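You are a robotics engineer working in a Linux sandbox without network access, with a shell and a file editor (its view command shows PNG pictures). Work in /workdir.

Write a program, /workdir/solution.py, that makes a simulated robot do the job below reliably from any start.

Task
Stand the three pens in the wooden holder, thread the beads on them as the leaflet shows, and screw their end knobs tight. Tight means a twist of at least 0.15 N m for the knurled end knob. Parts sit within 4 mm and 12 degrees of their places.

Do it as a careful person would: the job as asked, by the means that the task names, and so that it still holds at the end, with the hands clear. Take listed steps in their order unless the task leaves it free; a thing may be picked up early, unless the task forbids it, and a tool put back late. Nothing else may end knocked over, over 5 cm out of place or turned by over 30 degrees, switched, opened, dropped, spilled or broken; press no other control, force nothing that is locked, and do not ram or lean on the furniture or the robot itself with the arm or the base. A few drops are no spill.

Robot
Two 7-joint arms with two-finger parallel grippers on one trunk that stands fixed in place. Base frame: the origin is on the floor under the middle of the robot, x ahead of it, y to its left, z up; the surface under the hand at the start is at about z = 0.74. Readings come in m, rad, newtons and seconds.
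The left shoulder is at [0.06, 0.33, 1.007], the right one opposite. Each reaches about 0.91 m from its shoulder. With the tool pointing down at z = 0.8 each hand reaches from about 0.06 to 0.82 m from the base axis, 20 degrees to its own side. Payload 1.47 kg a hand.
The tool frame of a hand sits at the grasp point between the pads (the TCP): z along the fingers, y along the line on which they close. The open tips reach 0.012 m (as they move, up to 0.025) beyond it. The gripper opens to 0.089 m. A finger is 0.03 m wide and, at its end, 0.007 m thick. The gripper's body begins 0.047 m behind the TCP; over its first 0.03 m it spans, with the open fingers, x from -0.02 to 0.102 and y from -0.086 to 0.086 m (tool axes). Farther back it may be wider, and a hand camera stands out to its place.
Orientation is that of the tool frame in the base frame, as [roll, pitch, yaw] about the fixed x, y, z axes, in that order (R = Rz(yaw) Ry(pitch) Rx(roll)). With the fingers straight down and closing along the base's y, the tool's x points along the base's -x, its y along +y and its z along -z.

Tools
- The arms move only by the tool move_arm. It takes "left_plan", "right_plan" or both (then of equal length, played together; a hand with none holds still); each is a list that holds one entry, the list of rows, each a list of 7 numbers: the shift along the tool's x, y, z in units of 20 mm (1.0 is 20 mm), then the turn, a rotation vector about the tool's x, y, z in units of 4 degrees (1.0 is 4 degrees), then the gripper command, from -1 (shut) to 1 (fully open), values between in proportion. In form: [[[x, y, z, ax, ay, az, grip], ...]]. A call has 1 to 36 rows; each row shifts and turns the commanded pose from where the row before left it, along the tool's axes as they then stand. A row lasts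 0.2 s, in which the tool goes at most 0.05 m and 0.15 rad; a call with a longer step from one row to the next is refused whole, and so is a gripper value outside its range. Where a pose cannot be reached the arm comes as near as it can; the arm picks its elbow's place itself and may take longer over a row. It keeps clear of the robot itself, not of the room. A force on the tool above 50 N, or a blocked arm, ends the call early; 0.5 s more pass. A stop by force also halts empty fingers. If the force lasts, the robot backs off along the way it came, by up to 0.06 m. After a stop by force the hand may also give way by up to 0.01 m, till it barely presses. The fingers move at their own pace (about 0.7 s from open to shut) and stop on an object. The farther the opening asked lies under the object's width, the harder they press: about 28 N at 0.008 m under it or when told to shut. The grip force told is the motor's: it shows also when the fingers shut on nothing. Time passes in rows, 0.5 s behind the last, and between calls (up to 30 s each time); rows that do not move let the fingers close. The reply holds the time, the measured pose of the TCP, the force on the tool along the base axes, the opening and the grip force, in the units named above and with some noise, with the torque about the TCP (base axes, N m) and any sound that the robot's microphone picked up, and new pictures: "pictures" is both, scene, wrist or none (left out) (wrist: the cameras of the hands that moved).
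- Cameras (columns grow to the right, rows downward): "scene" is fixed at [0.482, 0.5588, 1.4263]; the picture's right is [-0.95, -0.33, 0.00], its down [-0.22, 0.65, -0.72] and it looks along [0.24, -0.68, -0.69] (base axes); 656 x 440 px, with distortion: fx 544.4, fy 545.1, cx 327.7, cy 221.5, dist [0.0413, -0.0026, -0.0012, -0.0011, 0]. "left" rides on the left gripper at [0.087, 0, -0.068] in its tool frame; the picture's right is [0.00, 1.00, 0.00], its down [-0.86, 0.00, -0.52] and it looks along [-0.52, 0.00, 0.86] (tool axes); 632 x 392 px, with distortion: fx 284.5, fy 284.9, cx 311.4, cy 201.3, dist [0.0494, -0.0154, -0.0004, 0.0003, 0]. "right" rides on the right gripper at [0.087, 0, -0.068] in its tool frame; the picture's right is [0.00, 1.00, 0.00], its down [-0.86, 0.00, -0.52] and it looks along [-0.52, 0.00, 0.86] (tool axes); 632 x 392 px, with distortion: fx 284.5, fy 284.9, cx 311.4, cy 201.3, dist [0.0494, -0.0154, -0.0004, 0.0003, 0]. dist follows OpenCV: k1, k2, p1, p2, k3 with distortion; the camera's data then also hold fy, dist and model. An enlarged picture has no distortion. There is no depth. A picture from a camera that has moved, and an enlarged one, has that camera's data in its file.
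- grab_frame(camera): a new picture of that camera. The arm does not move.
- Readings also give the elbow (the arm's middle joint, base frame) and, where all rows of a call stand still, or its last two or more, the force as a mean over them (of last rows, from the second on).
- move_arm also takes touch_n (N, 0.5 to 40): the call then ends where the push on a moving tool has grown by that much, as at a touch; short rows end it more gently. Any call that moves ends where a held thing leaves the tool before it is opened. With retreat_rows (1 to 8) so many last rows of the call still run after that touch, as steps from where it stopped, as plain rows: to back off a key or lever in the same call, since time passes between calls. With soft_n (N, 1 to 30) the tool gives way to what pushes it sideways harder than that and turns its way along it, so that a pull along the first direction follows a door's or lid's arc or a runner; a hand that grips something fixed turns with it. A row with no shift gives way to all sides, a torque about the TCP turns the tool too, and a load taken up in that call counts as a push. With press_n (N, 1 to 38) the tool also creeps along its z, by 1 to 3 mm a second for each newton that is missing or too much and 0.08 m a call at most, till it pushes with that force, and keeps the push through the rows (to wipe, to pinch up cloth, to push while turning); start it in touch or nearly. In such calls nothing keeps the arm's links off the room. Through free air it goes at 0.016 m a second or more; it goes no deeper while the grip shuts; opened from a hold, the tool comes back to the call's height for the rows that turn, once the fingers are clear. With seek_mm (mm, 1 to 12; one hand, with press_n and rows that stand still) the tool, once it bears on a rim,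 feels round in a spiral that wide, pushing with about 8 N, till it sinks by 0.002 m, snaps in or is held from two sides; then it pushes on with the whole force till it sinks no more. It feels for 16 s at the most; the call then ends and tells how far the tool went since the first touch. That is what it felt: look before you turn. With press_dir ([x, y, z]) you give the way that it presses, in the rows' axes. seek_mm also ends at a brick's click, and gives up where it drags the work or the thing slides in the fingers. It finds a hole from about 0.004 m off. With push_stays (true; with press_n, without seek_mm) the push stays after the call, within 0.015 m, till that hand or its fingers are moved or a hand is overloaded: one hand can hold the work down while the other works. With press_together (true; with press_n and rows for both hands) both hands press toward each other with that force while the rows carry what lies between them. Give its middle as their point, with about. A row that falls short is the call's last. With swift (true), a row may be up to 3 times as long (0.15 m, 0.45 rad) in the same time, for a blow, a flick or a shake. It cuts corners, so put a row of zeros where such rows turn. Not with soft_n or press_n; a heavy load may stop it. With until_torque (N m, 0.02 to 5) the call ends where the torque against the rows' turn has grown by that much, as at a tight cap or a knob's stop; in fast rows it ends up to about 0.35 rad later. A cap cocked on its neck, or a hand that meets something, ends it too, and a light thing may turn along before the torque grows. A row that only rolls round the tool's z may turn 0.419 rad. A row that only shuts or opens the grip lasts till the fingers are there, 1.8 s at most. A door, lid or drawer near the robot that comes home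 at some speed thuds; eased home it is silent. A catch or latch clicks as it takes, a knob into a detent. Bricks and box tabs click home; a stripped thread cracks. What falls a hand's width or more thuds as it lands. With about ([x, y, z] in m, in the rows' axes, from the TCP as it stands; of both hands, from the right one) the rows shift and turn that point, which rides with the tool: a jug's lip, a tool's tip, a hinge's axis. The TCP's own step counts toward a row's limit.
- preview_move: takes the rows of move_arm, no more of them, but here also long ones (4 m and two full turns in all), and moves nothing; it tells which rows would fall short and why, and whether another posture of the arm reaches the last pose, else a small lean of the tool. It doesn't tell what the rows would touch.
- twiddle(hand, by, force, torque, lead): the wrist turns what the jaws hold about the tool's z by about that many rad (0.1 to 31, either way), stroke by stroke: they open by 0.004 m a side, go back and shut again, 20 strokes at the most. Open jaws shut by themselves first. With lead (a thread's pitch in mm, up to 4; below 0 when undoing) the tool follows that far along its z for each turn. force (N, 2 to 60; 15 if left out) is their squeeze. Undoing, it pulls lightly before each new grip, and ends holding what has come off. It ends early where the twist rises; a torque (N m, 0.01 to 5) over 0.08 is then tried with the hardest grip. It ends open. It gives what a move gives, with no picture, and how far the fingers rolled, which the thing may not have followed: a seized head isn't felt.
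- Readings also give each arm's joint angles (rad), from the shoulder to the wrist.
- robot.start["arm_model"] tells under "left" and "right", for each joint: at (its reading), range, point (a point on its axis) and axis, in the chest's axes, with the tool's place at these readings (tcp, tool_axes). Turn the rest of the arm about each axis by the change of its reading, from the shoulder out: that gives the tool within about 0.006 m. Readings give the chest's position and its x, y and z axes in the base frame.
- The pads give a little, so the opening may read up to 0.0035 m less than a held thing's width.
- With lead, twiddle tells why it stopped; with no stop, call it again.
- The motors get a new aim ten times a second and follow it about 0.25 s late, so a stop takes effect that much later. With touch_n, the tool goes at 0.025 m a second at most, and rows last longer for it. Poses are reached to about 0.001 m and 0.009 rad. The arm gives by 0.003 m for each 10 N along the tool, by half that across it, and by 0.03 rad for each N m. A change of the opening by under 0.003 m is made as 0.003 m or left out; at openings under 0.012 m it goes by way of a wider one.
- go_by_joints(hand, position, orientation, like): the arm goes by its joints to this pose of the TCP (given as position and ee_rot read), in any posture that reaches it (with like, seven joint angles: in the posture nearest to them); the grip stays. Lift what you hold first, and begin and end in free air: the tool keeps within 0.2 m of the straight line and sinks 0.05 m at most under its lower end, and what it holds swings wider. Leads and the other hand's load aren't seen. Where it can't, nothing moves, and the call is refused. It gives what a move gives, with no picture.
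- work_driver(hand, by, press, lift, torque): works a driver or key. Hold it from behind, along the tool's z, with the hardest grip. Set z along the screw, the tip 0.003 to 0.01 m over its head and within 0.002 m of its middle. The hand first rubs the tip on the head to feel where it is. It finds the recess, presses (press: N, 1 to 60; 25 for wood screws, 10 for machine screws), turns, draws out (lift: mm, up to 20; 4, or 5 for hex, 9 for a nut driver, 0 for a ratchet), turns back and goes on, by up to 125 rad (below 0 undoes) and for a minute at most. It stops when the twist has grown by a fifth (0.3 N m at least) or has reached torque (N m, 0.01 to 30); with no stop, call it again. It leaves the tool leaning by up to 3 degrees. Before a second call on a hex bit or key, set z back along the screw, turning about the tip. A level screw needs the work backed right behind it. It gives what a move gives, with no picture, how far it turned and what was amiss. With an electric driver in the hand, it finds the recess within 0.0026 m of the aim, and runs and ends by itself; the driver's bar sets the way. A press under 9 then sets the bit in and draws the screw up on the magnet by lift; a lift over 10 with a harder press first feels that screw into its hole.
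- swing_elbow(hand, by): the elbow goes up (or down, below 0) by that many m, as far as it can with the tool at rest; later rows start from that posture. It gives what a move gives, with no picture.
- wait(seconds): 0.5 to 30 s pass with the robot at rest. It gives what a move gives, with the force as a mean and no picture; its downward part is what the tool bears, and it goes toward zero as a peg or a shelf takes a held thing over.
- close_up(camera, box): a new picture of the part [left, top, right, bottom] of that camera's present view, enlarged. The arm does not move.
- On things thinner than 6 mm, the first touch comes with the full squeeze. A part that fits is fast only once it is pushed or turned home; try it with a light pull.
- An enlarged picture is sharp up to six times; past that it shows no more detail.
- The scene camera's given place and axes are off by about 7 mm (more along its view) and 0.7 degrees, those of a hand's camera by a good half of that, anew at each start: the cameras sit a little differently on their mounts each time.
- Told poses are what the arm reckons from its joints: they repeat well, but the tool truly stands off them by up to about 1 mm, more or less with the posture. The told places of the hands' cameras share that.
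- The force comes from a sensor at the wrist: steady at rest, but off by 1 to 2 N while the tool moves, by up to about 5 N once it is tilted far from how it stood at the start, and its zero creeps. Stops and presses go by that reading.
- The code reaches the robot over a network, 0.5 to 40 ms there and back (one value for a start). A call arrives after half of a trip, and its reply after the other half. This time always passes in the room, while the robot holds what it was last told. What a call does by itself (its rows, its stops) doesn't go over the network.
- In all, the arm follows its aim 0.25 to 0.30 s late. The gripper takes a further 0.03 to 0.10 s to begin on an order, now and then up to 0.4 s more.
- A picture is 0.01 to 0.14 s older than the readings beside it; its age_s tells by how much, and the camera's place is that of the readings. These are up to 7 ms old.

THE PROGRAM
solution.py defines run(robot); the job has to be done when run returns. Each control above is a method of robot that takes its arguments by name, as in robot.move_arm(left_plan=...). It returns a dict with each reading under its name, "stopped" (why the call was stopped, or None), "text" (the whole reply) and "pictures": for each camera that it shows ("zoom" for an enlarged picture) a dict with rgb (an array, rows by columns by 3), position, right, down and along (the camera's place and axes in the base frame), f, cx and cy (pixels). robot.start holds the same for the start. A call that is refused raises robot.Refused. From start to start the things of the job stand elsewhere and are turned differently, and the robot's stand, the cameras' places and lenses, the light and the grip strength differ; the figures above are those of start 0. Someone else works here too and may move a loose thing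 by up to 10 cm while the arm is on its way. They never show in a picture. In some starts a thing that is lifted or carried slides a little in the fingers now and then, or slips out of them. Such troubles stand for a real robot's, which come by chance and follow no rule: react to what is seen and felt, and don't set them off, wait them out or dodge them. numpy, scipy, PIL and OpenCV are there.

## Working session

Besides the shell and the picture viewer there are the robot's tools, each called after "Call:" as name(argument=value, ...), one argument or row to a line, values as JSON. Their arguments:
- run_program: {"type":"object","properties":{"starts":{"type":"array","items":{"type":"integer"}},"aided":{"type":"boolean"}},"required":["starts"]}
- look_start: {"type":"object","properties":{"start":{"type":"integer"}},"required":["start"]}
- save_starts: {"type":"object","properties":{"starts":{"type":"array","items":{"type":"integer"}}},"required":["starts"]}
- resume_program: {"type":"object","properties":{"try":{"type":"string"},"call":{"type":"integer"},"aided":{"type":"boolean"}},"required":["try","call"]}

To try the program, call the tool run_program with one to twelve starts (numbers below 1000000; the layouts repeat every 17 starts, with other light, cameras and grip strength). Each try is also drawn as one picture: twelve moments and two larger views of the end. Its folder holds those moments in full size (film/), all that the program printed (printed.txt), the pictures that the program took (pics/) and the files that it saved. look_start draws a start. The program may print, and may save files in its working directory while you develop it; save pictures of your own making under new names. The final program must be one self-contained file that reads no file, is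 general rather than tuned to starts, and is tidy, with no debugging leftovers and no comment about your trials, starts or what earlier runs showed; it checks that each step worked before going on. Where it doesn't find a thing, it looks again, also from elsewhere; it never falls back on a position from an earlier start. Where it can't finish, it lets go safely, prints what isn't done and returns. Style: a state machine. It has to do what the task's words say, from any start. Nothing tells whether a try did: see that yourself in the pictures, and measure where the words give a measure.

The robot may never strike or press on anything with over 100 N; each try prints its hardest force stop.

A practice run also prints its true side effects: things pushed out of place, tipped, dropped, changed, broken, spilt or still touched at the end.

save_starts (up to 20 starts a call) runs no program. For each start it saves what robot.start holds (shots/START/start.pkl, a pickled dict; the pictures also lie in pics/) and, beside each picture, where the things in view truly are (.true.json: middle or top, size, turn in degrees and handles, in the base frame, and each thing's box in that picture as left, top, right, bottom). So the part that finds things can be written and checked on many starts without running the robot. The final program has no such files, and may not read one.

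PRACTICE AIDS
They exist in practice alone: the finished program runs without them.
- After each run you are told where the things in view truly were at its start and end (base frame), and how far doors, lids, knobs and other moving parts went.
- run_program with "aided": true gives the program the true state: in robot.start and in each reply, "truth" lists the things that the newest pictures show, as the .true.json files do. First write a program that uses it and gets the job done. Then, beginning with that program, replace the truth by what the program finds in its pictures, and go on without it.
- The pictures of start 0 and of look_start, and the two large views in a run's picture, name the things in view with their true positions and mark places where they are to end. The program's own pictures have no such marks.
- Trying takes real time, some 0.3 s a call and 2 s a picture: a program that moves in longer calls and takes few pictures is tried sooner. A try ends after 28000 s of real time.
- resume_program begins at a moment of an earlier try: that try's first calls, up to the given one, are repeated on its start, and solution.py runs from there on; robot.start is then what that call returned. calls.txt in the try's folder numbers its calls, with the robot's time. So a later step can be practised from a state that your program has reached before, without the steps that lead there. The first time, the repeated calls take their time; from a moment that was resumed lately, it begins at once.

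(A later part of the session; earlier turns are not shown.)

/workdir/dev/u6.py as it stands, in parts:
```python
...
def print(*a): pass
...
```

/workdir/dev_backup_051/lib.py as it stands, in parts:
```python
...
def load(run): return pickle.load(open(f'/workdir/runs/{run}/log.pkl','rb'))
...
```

```bash
cd /workdir && for r in 18 22 3024; do echo == $r; grep -B1 "pick_turned knob" runs/062_start$r/dbg.txt | grep candidate | grep -v "0\.752\] \[([0-9., )(]*)\] \[.*1\.  *\]$" | cut -c1-170; done; sed -n '/== 627/,$p' runs/062_start22/dbg.txt | cut -c1-200 | tail -12
python - <<'EOF'
import pickle, numpy as np
for r in (18,22):
    d=pickle.load(open(f'runs/062_start{r}/log.pkl','rb')); last=None
    for i,e in enumerate(d['log']):
        if e['truth'] and 'dist' in e['pic'] and (e['part'] or '').startswith('knob'):
            k=sorted(tuple(t['centre']) for t in e['truth'] if t['name'].startswith('knur'))
            if k!=last and e['n']<420: print(r,i,e['n'],e['tag'].split('/')[0],k)
            last=k
EOF
```

```text
== 18
   candidate [0.562 0.064 0.754] [(0.35, 38), (0.31, 28), (0.37, 33), (0.69, 34)] [0.562 0.059 0.754] [-0.916 -0.398 -0.046]
   candidate [0.365 0.171 0.752] [(0.35, 39), (0.28, 25), (0.36, 32), (0.81, 41)] [0.365 0.17  0.751] [ 0.339 -0.929 -0.15 ]
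   candidate [0.576 0.234 0.754] [(0.34, 16), (0.58, 13), (0.56, 26), (0.64, 33)] [0.586 0.238 0.756] [ 0.522 -0.088 -0.848]
   candidate [0.576 0.238 0.754] [(0.22, 16), (0.2, 13), (0.58, 27), (0.65, 32)] [0.588 0.242 0.754] [ 0.67   0.029 -0.741]
   candidate [0.26  0.094 0.754] [(0.16, 14), (0.16, 11), (0.22, 15), (0.61, 17)] [0.274 0.104 0.75 ] [-0.221 -0.697 -0.682]
   candidate [0.576 0.238 0.754] [(0.27, 20), (0.24, 11), (0.49, 23), (0.67, 33)] [0.588 0.241 0.755] [ 0.687 -0.04  -0.725]
   candidate [0.576 0.238 0.754] [(0.3, 19), (0.27, 11), (0.53, 24), (0.69, 32)] [0.588 0.241 0.754] [ 0.647 -0.15  -0.747]
   candidate [0.26  0.096 0.754] [(0.15, 13), (0.18, 13), (0.2, 14), (0.66, 19)] [0.274 0.105 0.75 ] [-0.334 -0.594 -0.732]
   candidate [0.574 0.234 0.754] [(0.29, 13), (0.25, 12), (0.59, 26), (0.7, 31)] [0.585 0.238 0.756] [ 0.498 -0.052 -0.866]
== 22
   candidate [0.306 0.19  0.754] [(0.17, 7), (0.59, 12), (0.36, 18), (0.72, 27)] [0.307 0.188 0.753] [ 0.71  -0.704  0.012]
   candidate [0.256 0.136 0.754] [(0.25, 28), (0.27, 24), (0.48, 43), (0.63, 44)] [0.258 0.135 0.752] [ 0.93  -0.364  0.05 ]
   candidate [0.375 0.193 0.752] [(0.34, 37), (0.3, 27), (0.37, 33), (0.73, 37)] [0.375 0.192 0.751] [-0.417  0.904  0.092]
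   candidate [0.46  0.092 0.752] [(0.3, 33), (0.25, 22), (0.39, 35), (0.63, 31)] [0.457 0.096 0.753] [ 0.249  0.968 -0.037]
   candidate [0.384 0.181 0.752] [(0.4, 44), (0.33, 30), (0.54, 49), (0.77, 70)] [0.382 0.183 0.752] [0.185 0.982 0.034]
   candidate [0.644 0.264 0.754] [(0.15, 12), (0.2, 14), (0.2, 14), (0.69, 18)] [0.651 0.268 0.754] [-0.01  -0.999 -0.034]
== 3024
   candidate [0.557 0.252 0.752] [(0.29, 32), (0.25, 22), (0.46, 41), (0.7, 35)] [0.555 0.256 0.752] [-0.794 -0.607  0.035]
   candidate [0.365 0.176 0.752] [(0.36, 39), (0.28, 25), (0.38, 34), (0.76, 38)] [0.365 0.174 0.751] [ 0.39  -0.91  -0.139]
   candidate [0.393 0.092 0.752] [(0.21, 23), (0.24, 22), (0.33, 29), (0.72, 36)] [0.389 0.097 0.752] [ 0.569 -0.81  -0.143]
   candidate [0.369 0.174 0.752] [(0.33, 36), (0.33, 30), (0.4, 36), (0.75, 37)] [0.37  0.177 0.752] [ 0.998  0.03  -0.052]
   candidate [0.55  0.084 0.754] [(0.23, 25), (0.22, 20), (0.36, 33), (0.61, 30)] [0.549 0.084 0.754] [-0.462  0.58  -0.671]
   candidate [0.369 0.184 0.752] [(0.36, 39), (0.27, 25), (0.38, 34), (0.82, 41)] [0.368 0.182 0.751] [ 0.312 -0.943 -0.113]
   candidate [0.371 0.166 0.752] [(0.37, 40), (0.27, 24), (0.47, 42), (0.75, 38)] [0.369 0.168 0.752] [0.147 0.989 0.002]
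   candidate [0.372 0.177 0.752] [(0.3, 33), (0.29, 26), (0.39, 35), (0.81, 40)] [0.371 0.178 0.752] [0.103 0.995 0.005]
   candidate [0.372 0.166 0.752] [(0.3, 33), (0.26, 24), (0.42, 38), (0.74, 37)] [0.37  0.168 0.752] [ 0.196  0.98  -0.017]
   candidate [0.431 0.183 0.752] [(0.25, 27), (0.23, 20), (0.35, 32), (0.64, 32)] [0.432 0.182 0.752] [ 0.773 -0.635 -0.001]
   candidate [0.372 0.181 0.752] [(0.33, 36), (0.3, 27), (0.35, 32), (0.73, 37)] [0.371 0.179 0.752] [-0.073 -0.997 -0.008]
   candidate [0.37  0.167 0.752] [(0.36, 40), (0.25, 22), (0.42, 38), (0.77, 39)] [0.368 0.168 0.752] [ 0.171  0.985 -0.024]
   candidate [0.37  0.168 0.752] [(0.36, 39), (0.24, 22), (0.41, 37), (0.79, 39)] [0.368 0.169 0.752] [ 0.167  0.986 -0.018]
   candidate [0.37  0.167 0.752] [(0.35, 38), (0.25, 23), (0.41, 36), (0.77, 39)] [0.369 0.169 0.752] [ 0.179  0.984 -0.012]
   candidate [0.367 0.164 0.752] [(0.33, 36), (0.24, 21), (0.42, 38), (0.73, 37)] [0.366 0.169 0.752] [ 0.404  0.914 -0.041]
   candidate [0.622 0.102 0.754] [(0.11, 12), (0.11, 10), (0.1, 9), (0.24, 17)] [0.619 0.092 0.756] [-0.048  0.998 -0.036]
   candidate [0.594 0.132 0.754] [(0.13, 14), (0.15, 13), (0.23, 21), (0.33, 17)] [0.587 0.14  0.752] [-0.999 -0.032 -0.038]
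   candidate [0.644 0.264 0.754] [(0.15, 12), (0.2, 14), (0.2, 14), (0.69, 18)] [0.651 0.268 0.754] [-0.01  -0.999 -0.034]
== 638 pick_turned knob of the purple pen t=825
Trouble: left arm: the pose is out of reach.
== 639 give_up knob of the purple pen t=838
Not done: SKIP knob of the purple pen
== 641 finish  t=841
Trouble: left arm: the pose is out of reach.
   swing right [ 0.1 -0.1 -0.   2.1  0.1  1.  -0.4] [ 0.2  0.2  0.   1.7  0.   1.  -0.2] [0.1801, -0.3069, 1.278] [ 0.6  0.8 -0.5]
All three pens are done.
margins {'left elbow': (0.482, 135, 'stand_pen'), 'left': (0.06, 'q7', 232, 'lay_down'), 'right elbow': (0.519, 1, 'survey/park'), 'right': (0.1, 'q7', 7, 'survey/park')} t 846.3
18 68 203 find_part [(0.39, 0.026, 0.789), (0.615, 0.215, 0.752), (0.639, 0.105, 0.752)]
18 88 232 start_knob [(0.302, -0.019, 0.919), (0.39, 0.026, 0.789), (0.639, 0.105, 0.752)]
18 100 264 find_part [(0.358, -0.002, 0.892), (0.39, 0.026, 0.789), (0.561, 0.062, 0.747)]
18 112 284 lay_down [(0.354, 0.345, 0.982), (0.358, -0.002, 0.892), (0.39, 0.026, 0.789)]
18 117 303 lay_down [(0.344, 0.345, 0.982), (0.358, -0.002, 0.892), (0.39, 0.026, 0.789)]
18 124 335 find_part [(0.358, -0.002, 0.892), (0.39, 0.026, 0.789), (0.599, -0.551, 0.007)]
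22 58 173 find_part [(0.302, 0.192, 0.747), (0.538, 0.141, 0.752), (0.538, 0.253, 0.752)]
22 62 184 lay_down [(0.362, 0.35, 0.983), (0.538, 0.141, 0.752), (0.538, 0.253, 0.752)]
22 69 215 find_part [(0.254, 0.137, 0.747), (0.538, 0.141, 0.752), (0.538, 0.253, 0.752)]
22 73 226 lay_down [(0.361, 0.351, 0.982), (0.538, 0.141, 0.752), (0.538, 0.253, 0.752)]
22 80 259 find_part [(0.538, 0.141, 0.752), (0.538, 0.253, 0.752), (0.676, 0.458, 0.007)]
22 89 276 start_knob [(0.303, -0.002, 0.922), (0.538, 0.253, 0.752), (0.676, 0.458, 0.007)]
22 102 316 lay_down [(0.343, 0.35, 0.981), (0.366, 0.004, 0.892), (0.676, 0.458, 0.007)]
22 111 357 lay_down [(0.342, 0.35, 0.982), (0.366, 0.004, 0.892), (0.676, 0.458, 0.007)]
22 116 379 start_knob [(0.366, 0.004, 0.892), (0.367, 0.004, 0.921), (0.676, 0.458, 0.007)]
22 125 395 find_part [(0.366, 0.004, 0.892), (0.418, 0.02, 0.892), (0.676, 0.458, 0.007)]
```

```bash
cd /workdir && python - <<'EOF'
import pickle, numpy as np
np.set_printoptions(precision=2,suppress=True,linewidth=200)
d=pickle.load(open('runs/062_start22/log.pkl','rb'))
for j in d['joints']:
    if j[0]>=620 and j[3]=='left' and j[2] not in('close_up','grab_frame'): print(j[0],j[1],j[2],j[4],np.array(j[5]),np.round(j[6],3))
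print(np.array(d['start']['arm_model']['left']['range']).T)
EOF
tail -25 runs/062_start22/calls.txt | cut -c1-220
```

```text
624 recover/withdraw move_arm [ 0.05 -0.06 -0.01  2.09  0.09  0.95 -0.45] [0.09 0.33 1.3 ] [0.55 0.3  0.99]
625 recover/withdraw move_arm [ 0.05 -0.06 -0.01  2.09  0.09  0.95 -0.45] [0.09 0.33 1.3 ] [0.55 0.3  0.99]
626 recover/park move_arm [ 0.05 -0.06 -0.01  2.09  0.09  0.95 -0.45] [0.09 0.33 1.3 ] [0.55 0.3  0.99]
627 recover/park go_by_joints [ 0.05 -0.06 -0.01  2.09  0.09  0.95 -0.45] [0.1  0.33 1.3 ] [0.55 0.3  0.99]
628 find_part/find_part/travel move_arm [ 0.09 -0.08  0.08  2.19 -0.01  0.9   0.09] [0.09 0.32 1.3 ] [0.52 0.25 0.96]
639 pick_turned/pick_turned/travel move_arm [-0.09  0.53  0.1   1.74 -0.07  0.86 -1.32] [0.25 0.34 1.23] [0.64 0.33 0.82]
640 _skip/give_up/withdraw move_arm [-0.09  0.53  0.1   1.74 -0.07  0.86 -1.32] [0.25 0.34 1.23] [0.64 0.33 0.82]
641 _skip/give_up/withdraw move_arm [-0.09  0.53  0.1   1.74 -0.07  0.86 -1.32] [0.25 0.34 1.23] [0.64 0.33 0.82]
642 finish/park move_arm [-0.09  0.37  0.12  1.54 -0.05  1.23 -1.33] [0.21 0.34 1.26] [0.64 0.33 0.97]
643 finish/park move_arm [-0.09  0.37  0.12  1.54 -0.05  1.23 -1.33] [0.21 0.34 1.26] [0.64 0.33 0.97]
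644 finish/park go_by_joints [-0.09  0.37  0.12  1.54 -0.05  1.23 -1.33] [0.21 0.34 1.26] [0.64 0.33 0.97]
[[-3.05 -2.02 -3.05 -0.05 -3.05 -1.66 -3.05]
 [ 3.05  2.06  3.05  3.16  3.05  3.11  3.05]]
620 813.3 s close_up
621 814.5 s grab_frame
622 814.6 s close_up
623 815.9 s close_up
624 818.9 s move_arm
625 819.8 s move_arm
626 821.2 s move_arm
627 823.4 s go_by_joints
628 825.4 s move_arm
629 825.4 s close_up
630 825.4 s close_up
631 826.5 s close_up
632 827.6 s close_up
633 828.6 s grab_frame
634 828.7 s close_up
635 829.9 s close_up
636 831.0 s close_up
637 832.2 s close_up
638 833.3 s close_up
639 838.0 s move_arm
640 838.9 s move_arm
641 840.7 s move_arm
642 844.2 s move_arm
643 845.2 s move_arm
644 846.3 s go_by_joints
```

```bash
cd /workdir && ls && wc -l dev/p*.py && cat dev/p4_parts.py
```

```text
dev
dev_backup_026
dev_backup_029
dev_backup_030
dev_backup_031
dev_backup_037
dev_backup_046
dev_backup_051
mont.py
pics
runs
shots
solution.py
start0
tile.py
tilelog.py
v
   107 dev/p1_geom.py
   314 dev/p2_view.py
   145 dev/p3_holder.py
   273 dev/p4_parts.py
   242 dev/p5_hand.py
   460 dev/p6_bench.py
   590 dev/p7_job.py
  2131 total


# ------------------------------------------------------------------ beads and knobs
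# Their pose is their middle, with z along the bore.

BEAD_COLOURS = ('white', 'pink', 'red', 'orange', 'yellow', 'green', 'blue')
PART_HEIGHT = 16 * MM
TRAY_FLOOR = TABLE + 4 * MM
PETAL_CENTRE = 0.517        # a petal is a circle around this share of the flower's radius


class Turned:
    """The outline of a bead or knob, from its profile (radius, z) and the rings on it, in mm."""

    def __init__(self, profile, rings, petals=0):
        profile = np.array(profile, float) * MM
        self.rings, self.petals = rings, petals
        self.radius = profile[:, 0].max()
        lengths = np.r_[0, np.cumsum(np.linalg.norm(np.diff(profile, axis=0), axis=1))]
        steps = np.linspace(0, lengths[-1], 51)
        radius, z = (np.interp(steps, lengths, column)[:, None] for column in profile.T)
        a = np.arange(180) * 2 * DEG
        if petals:
            off = wrap(a, 2 * np.pi / petals)
            along, across = PETAL_CENTRE * np.cos(off), PETAL_CENTRE * np.sin(off)
            radius = radius * (along + np.sqrt((1 - PETAL_CENTRE) ** 2 - across ** 2))
        self.surface = np.stack([radius * np.cos(a), radius * np.sin(a), z + 0 * a], -1).reshape(-1, 3)

    def half_width(self, pose):
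        """Half the gap that the fingers need round it at that pose."""
        return self.radius if abs(pose.axis[2]) > 0.9 else np.linalg.norm(self.surface, axis=1).max()

    def best_way_up(self, pose):
        """The same pose, but with a bead's axis upward: its two ends are alike."""
        return other_way_up(pose) if self is not KNOB and pose.axis[2] < 0 else pose

    def either_way_up(self, axes):
        """These axes and, for a knob, the reverse: only a close look tells its bore from its top."""
        return [axes, axes * [1, -1, -1]] if self is KNOB else [axes]

    def __call__(self, eye):
        return self.silhouette(eye) + self.marks(eye)

    def marks(self, eye):
        return [ring(name, radius * MM, z * MM, 20) for name, radius, z, widest in self.rings
                if angle_between(eye - UP * z * MM, UP * z) < widest * DEG]

    def silhouette(self, eye, sectors=100):
        seen = self.surface @ frame_along(eye)
        flat = seen[:, :2] / (norm(eye) - seen[:, 2:])
        sector = (np.arctan2(flat[:, 1], flat[:, 0]) / (2 * np.pi) * sectors + sectors).astype(int) % sectors
        order = np.lexsort((np.linalg.norm(flat, axis=1), sector))
        rim = self.surface[order[np.r_[np.diff(sector[order]) > 0, True]]]
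        return [('rim', rim[::2], unit(np.roll(rim, -1, 0) - np.roll(rim, 1, 0))[::2])]

    def standing(self):
        return [turn(UP * yaw) for yaw in (np.arange(6) * 12 * DEG if self.petals else [0.0])]

    def toppled(self):
        """Every other way in which it may have come to rest."""
        yaws_by_tilt = {ROUND: {30: 16, 50: 16, 70: 16, 90: 16}, FLOWER: {90: 24}, KNOB: {90: 48, 135: 24, 180: 1}}
        return [frame_along(heading(yaw) * np.sin(tilt * DEG) + UP * np.cos(tilt * DEG), UP) @ spin
                for tilt, count in yaws_by_tilt[self].items() for yaw in np.arange(count) * 2 * np.pi / count
                for spin in self.standing()[::3]]


def both_ends(*rings):
    return [(name, radius, end * z, widest) for end in (1, -1) for name, radius, z, widest in rings]


BORE = both_ends(('mouth', 3.35, 8.0, 70), ('bore', 2.12, 6.85, 40))
ROUND = Turned([(9.5 * np.cos(a), 9.5 * np.sin(a)) for a in np.linspace(-1, 1, 25)],
               BORE + both_ends(('flat', 5.27, 8.0, 70)))
FLOWER = Turned([(7.75, -8), (11.13, -6), (11.6, -3), (11.94, 0), (11.6, 3), (11.13, 6), (7.75, 8)], BORE, petals=5)
KNOB = Turned([(6.3, -8), (6.9, -7.4), (6.9, 2.85), (6.7, 4.05), (2.96, 8)],
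              [('flat', 2.96, 8, 70), ('shoulder', 6.7, 4.05, 45), ('foot', 6.1, -8, 75), ('mouth', 3.05, -8, 70)])


def within_reach(point):
    """Whether the point is on that part of the table where a hand has room to work."""
    return 0.245 < point[0] < 0.88 and abs(point[1]) < 0.475


def peaks(score, least, apart, count):
    """The (row, column) of the highest tops of a map."""
    tops = np.argwhere((score >= cv2.dilate(score, np.ones((apart, apart), np.uint8))) & (score > least))
    return sorted(tops, key=lambda top: -score[tuple(top)])[:count]


def lumps(plan, cell_map, least, count):
    """The places where the map is high on a patch of about a bead's size and low all round it."""
    r = np.hypot(*np.mgrid[-11:12, -11:12]) * plan.step
    disc, around = r < 8.5 * MM, (r > 16 * MM) & (r < 22 * MM)
    kernel = (disc / disc.sum() - 2 * around / around.sum()).astype(np.float32)
    score = cv2.filter2D(np.where(plan.seen, cell_map, 0.15).astype(np.float32), -1, kernel)
    spots = [plan.point(top[::-1]) for top in peaks(score * plan.seen, least, 11, 3 * count)]
    return [spot for spot in spots if within_reach(spot)][:count]


def likely_spots(view, colour):
    """Where a part of that colour may lie: patches of the colour, then small things not unlike it."""
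    plan = Plan(view, TRAY_FLOOR + 10 * MM, *DESK, step=2 * MM)
    unlike = np.linalg.norm(cv2.blur(plan.tint, (5, 5))[..., 1:] - TINTS[colour], axis=-1)
    things = [spot for spot in lumps(plan, plan.edges(), 0.2, 25) if plan.at(unlike, spot[None])[0] < 0.45]
    return lumps(plan, likeness(plan.tint, colour), 0.08, 4) + things[:6]


def outline_spots(view, shape):
    """Where in an enlarged picture the standing shape's outline matches."""
    z = TRAY_FLOOR + PART_HEIGHT / 2
    middle = view.on_level(view.size / 2, z)
    shrink = int(np.clip(round(view.scale(middle) * 0.4 * MM), 1, 3))
    total, shifts = Trace(view, shape, Pose(middle)).match_map(view.size[0] / 2, shrink)
    tops = peaks(total, 0.25, int(view.scale(middle) * 16 * MM / shrink), 3)
    return [view.on_level(view.size / 2 + shifts[top[::-1]], z) for top in tops]


def fit_upright(view, shape, start, reach):
    """A fit that keeps about the height and the axis of `start`."""
    found, _ = search(view, shape, start, spread(5, 5, 5, 0.01, 0.01), reach, behind_fingers)
    poses = Pose(view.on_level(view.project(found.p), start.p[2]), start.R), start
    return max((Fit([view], shape, pose, spread(3, 3, 3, 1, 10 if shape.petals else 0.01), behind_fingers)
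                for pose in poses), key=lambda fit: fit.score)


def fit_tilted(view, shape, start, reach):
    """A fit whose place is first taken from the silhouette, and its tilt from the rings inside it."""
    pose, _ = search(view, shape.silhouette, start, spread(2, 2, 3, 0.01, 0.01), reach, behind_fingers)
    if shape.marks(pose.local(view.eye)):
        pose, _ = search(view, shape.marks, pose, spread(0.01, 0.01, 0.01, 10, 0.01), 1.5 * MM, behind_fingers)
    return Fit([view], shape, pose, spread(1.5, 1.5, 3, 5, 5 if shape.petals else 0.01), behind_fingers)


def fit_resting(view, shape, point, orientations, reach):
    """The best fit of a shape that rests near that point in one of these orientations."""
    fits = [(fit_upright if axes[2, 2] > 0.99 else fit_tilted)(view, shape, Pose(point, axes), reach)
            for axes in orientations]
    return max(fits, key=lambda fit: fit.merit)


def fit_held(view, shape, was):
    """The best fit of a shape that was at that pose in the fingers and may have slid or tipped since."""
    tilts = [heading(way) * size * DEG for size, count in ((12, 8), (24, 12), (38, 12))
             for way in np.arange(count) * 2 * np.pi / count]
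    orientations = shape.either_way_up(was.R) + [turn(view.tool.R @ tilt) @ was.R for tilt in tilts]
    fits = [fit_tilted(view, shape, Pose(was.p, axes), 8 * MM) for axes in orientations]
    return max(fits, key=lambda fit: fit.score + 2 * (fit is fits[0]))


def colour_at(view, point):
    """The name of the colour of the bead at that point."""
    facing = Pose(point, frame_along(view.eye - point))
    points = np.vstack([ring('', radius * MM, 0.0, 16)[1] for radius in (4, 5.5, 7)])
    tint = np.median(view.tint(sample(view.blurred(1.1), view.project(facing(points))[None])[0]), 0)
    likes = {colour: float(likeness(tint, colour)) for colour in BEAD_COLOURS}
    print('      tint', tint, max(likes, key=likes.get), round(max(likes.values()), 2))  #DBG
    return max(likes, key=likes.get) if max(likes.values()) > 0.001 else None


def identify(view, shape, point):
    """The pose of the part near that point if it has that shape, be it standing or toppled."""
    fits = [(rival, fit_resting(view, rival, point, rival.standing(), 13 * MM)) for rival in (ROUND, FLOWER, KNOB)]
    if max(fit.match for _, fit in fits) < 0.7:
        fits += [(rival, fit_resting(view, rival, point, rival.toppled(), 13 * MM))
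                 for rival in ((KNOB,) if shape is KNOB else (ROUND, FLOWER))]
    best, fit = max(fits, key=lambda pair: pair[1].merit)
    print('   candidate', point, [(round(f.match, 2), round(f.score)) for _, f in fits], fit.pose.p, fit.pose.axis)  #DBG
    return fit.pose if best is shape and fit.match > 0.6 and fit.count > 25 else None


# ------------------------------------------------------------------ pens
# A pen's pose is its tip, with z towards the rod and two corners of the barrel along y.

PEN_COLOURS = ('pink', 'teal', 'purple')        # left to right, seen from the holder's lettered side
BARREL = 13 * MM, 82 * MM
COLLAR_TOP = 86 * MM
PEN_LENGTH = 140 * MM
PEN_SEATED = TABLE + 6 * MM         # height of the tip in the holder
ON_RIM = HOLDER_TOP - PEN_SEATED - BARREL[0]      # how much higher it is with the barrel on the hole's rim
PEN_ON_RAILS = TABLE + 18 * MM      # height of its axis
PEN_CORNERS = np.vstack([hexagon(12 * MM, z) for z in BARREL] + [[0, 0, 0], [0, 0, PEN_LENGTH]])


def pen_outline(eye):
    corners = hexagon(12 * MM)
    facing = [np.dot(eye - corners[i], corners[i] + corners[i - 1]) > 0 for i in range(6)]
    edges = flanks('rod', 1.5 * MM, COLLAR_TOP + 8 * MM, PEN_LENGTH - 2 * MM, eye, 7)
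    for i in range(6):
        if facing[i] != facing[(i + 1) % 6]:
            edges.append(line('barrel', corners[i] + UP * (BARREL[0] + 2 * MM), corners[i] + UP * BARREL[1], 20))
        if facing[i]:
            for z, shrink in ((BARREL[0] - MM, 0.85), (BARREL[1], 1.0)):
                edges.append(line('end', shrink * corners[i - 1] + UP * z, shrink * corners[i] + UP * z, 3))
    if eye[2] > COLLAR_TOP + 10 * MM:
        edges.append(ring('collar', 5.6 * MM, COLLAR_TOP, 12))
    for side in (1, -1):
        across = heading(bearing(eye) + side * np.pi / 2)
        edges.append(line('cone', across * 0.6 * MM, across * 4.4 * MM + UP * 10 * MM, 5))
    return edges


def pen_spots(view, colour):
    """Middle and direction of each barrel-sized patch of that colour."""
    plan = Plan(view, PEN_ON_RAILS, *DESK, step=2 * MM)
    like = np.sqrt(likeness(plan.tint, colour)) * plan.seen
    rows, columns = np.mgrid[-26:27, -26:27] * plan.step
    yaws, scores = np.arange(0, 180, 4) * DEG, []
    for yaw in yaws:
        along = np.abs(columns * np.cos(yaw) + rows * np.sin(yaw))
        across = np.abs(rows * np.cos(yaw) - columns * np.sin(yaw))
        inside = (along < 35 * MM) & (across < 6.5 * MM)
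        around = (along < 48 * MM) & (across < 20 * MM) & ((along > 38 * MM) | (across > 10 * MM))
        scores.append(cv2.filter2D(like, -1, (inside / inside.sum() - 2 * around / around.sum()).astype(np.float32)))
    return [(plan.point(top[::-1]), yaws[np.argmax(scores, 0)[tuple(top)]])
            for top in peaks(np.max(scores, 0), 0.25, 25, 3)]


def lying_pen(middle, yaw):
    return Pose(middle - heading(yaw) * np.mean(BARREL), frame_along(heading(yaw), UP))


def fit_lying_pen(view, pen):
    pose, _ = search(view, pen_outline, pen, spread(0.01, 6, 6, 0.01, 0.01), 8 * MM, behind_fingers)
    return Fit([view], pen_outline, pose, [6 * MM, 4 * MM, 4 * MM, 4 * DEG, 1.5 * DEG, 2 * DEG], behind_fingers,
               reaches=(10, 7, 4, 3, 2))


def fit_slanted_pen(views, pen):
    """The best fit, in pictures from two places, of a pen that may lie with one end up."""
    middle, fits = Pose([0, 0, np.mean(BARREL)]), []
    for slant in np.arange(-12, 13, 6) * DEG:
        pose = pen * middle * Pose([0, 0, 0], turn([0, slant, 0])) * middle.inverse()
        for view in views:
            pose, _ = search(view, pen_outline, pose, spread(6, 6, 6, 0.01, 0.01), 8 * MM, behind_fingers)
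        fits.append(Fit(views, pen_outline, pose, spread(6, 4, 4, 4, 5), behind_fingers, reaches=(10, 10, 7, 4, 3, 2)))
    return max(fits, key=lambda fit: fit.share)


def end_for_end(pen):
    return lying_pen(pen([0, 0, np.mean(BARREL)]), bearing(-pen.axis))


def rod_contrast(view, pen):
    """How clearly a thin line shows where this pose has the rod."""
    across, along = np.meshgrid(np.arange(-7, 7.1, 0.5) * MM, np.arange(COLLAR_TOP + 5 * MM, PEN_LENGTH, 2 * MM))
    points = pen(along[..., None] * UP) + across[..., None] * unit(np.cross(pen.axis, view.eye - pen.p))
    uv = view.project(points)
    seen = (view.inside(uv) & ~behind_fingers(view, points)).all(1)
    if seen.sum() < 5:
        return 0.0
    tone = sample(view.tones(0.8)[..., 0], uv[seen])
    return float(np.abs(np.median(2 * tone[:, 10:-10] - tone[:, 5:-15] - tone[:, 15:-5], 0)).max())


def pen_colour(view, pen):
    """Which pen's colour the barrel has."""
    points = pen(np.outer(np.linspace(0.02, 0.075, 12), UP))
    tint = np.median(view.tint(sample(view.blurred(1.1), view.project(points)[None])[0]), 0)
    return min(PEN_COLOURS, key=lambda colour: norm(tint[1:] - TINTS[colour]))


def fit_standing_pen(view, pen):
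    def hidden(view, points):
        return behind_fingers(view, points) | (points[:, 2] < HOLDER_TOP + 2 * MM)

    pose, _ = search(view, pen_outline, pen, spread(3, 3, 3, 0.01, 0.01), 5 * MM, hidden)
    return Fit([view], pen_outline, pose, spread(1.5, 1.5, 4, 1, 4), hidden, prior=pen)


def rod_outline(eye, length):
    """The top `length` of a rod, in axes at its top."""
    edges = [ring('top', 0.85 * MM, 0.0, 12), ring('edge', 1.5 * MM, -0.7 * MM, 10, bearing(eye) + np.pi / 2, np.pi)]
    return edges + flanks('rod', 1.5 * MM, -length, -1.5 * MM, eye, 10)
```

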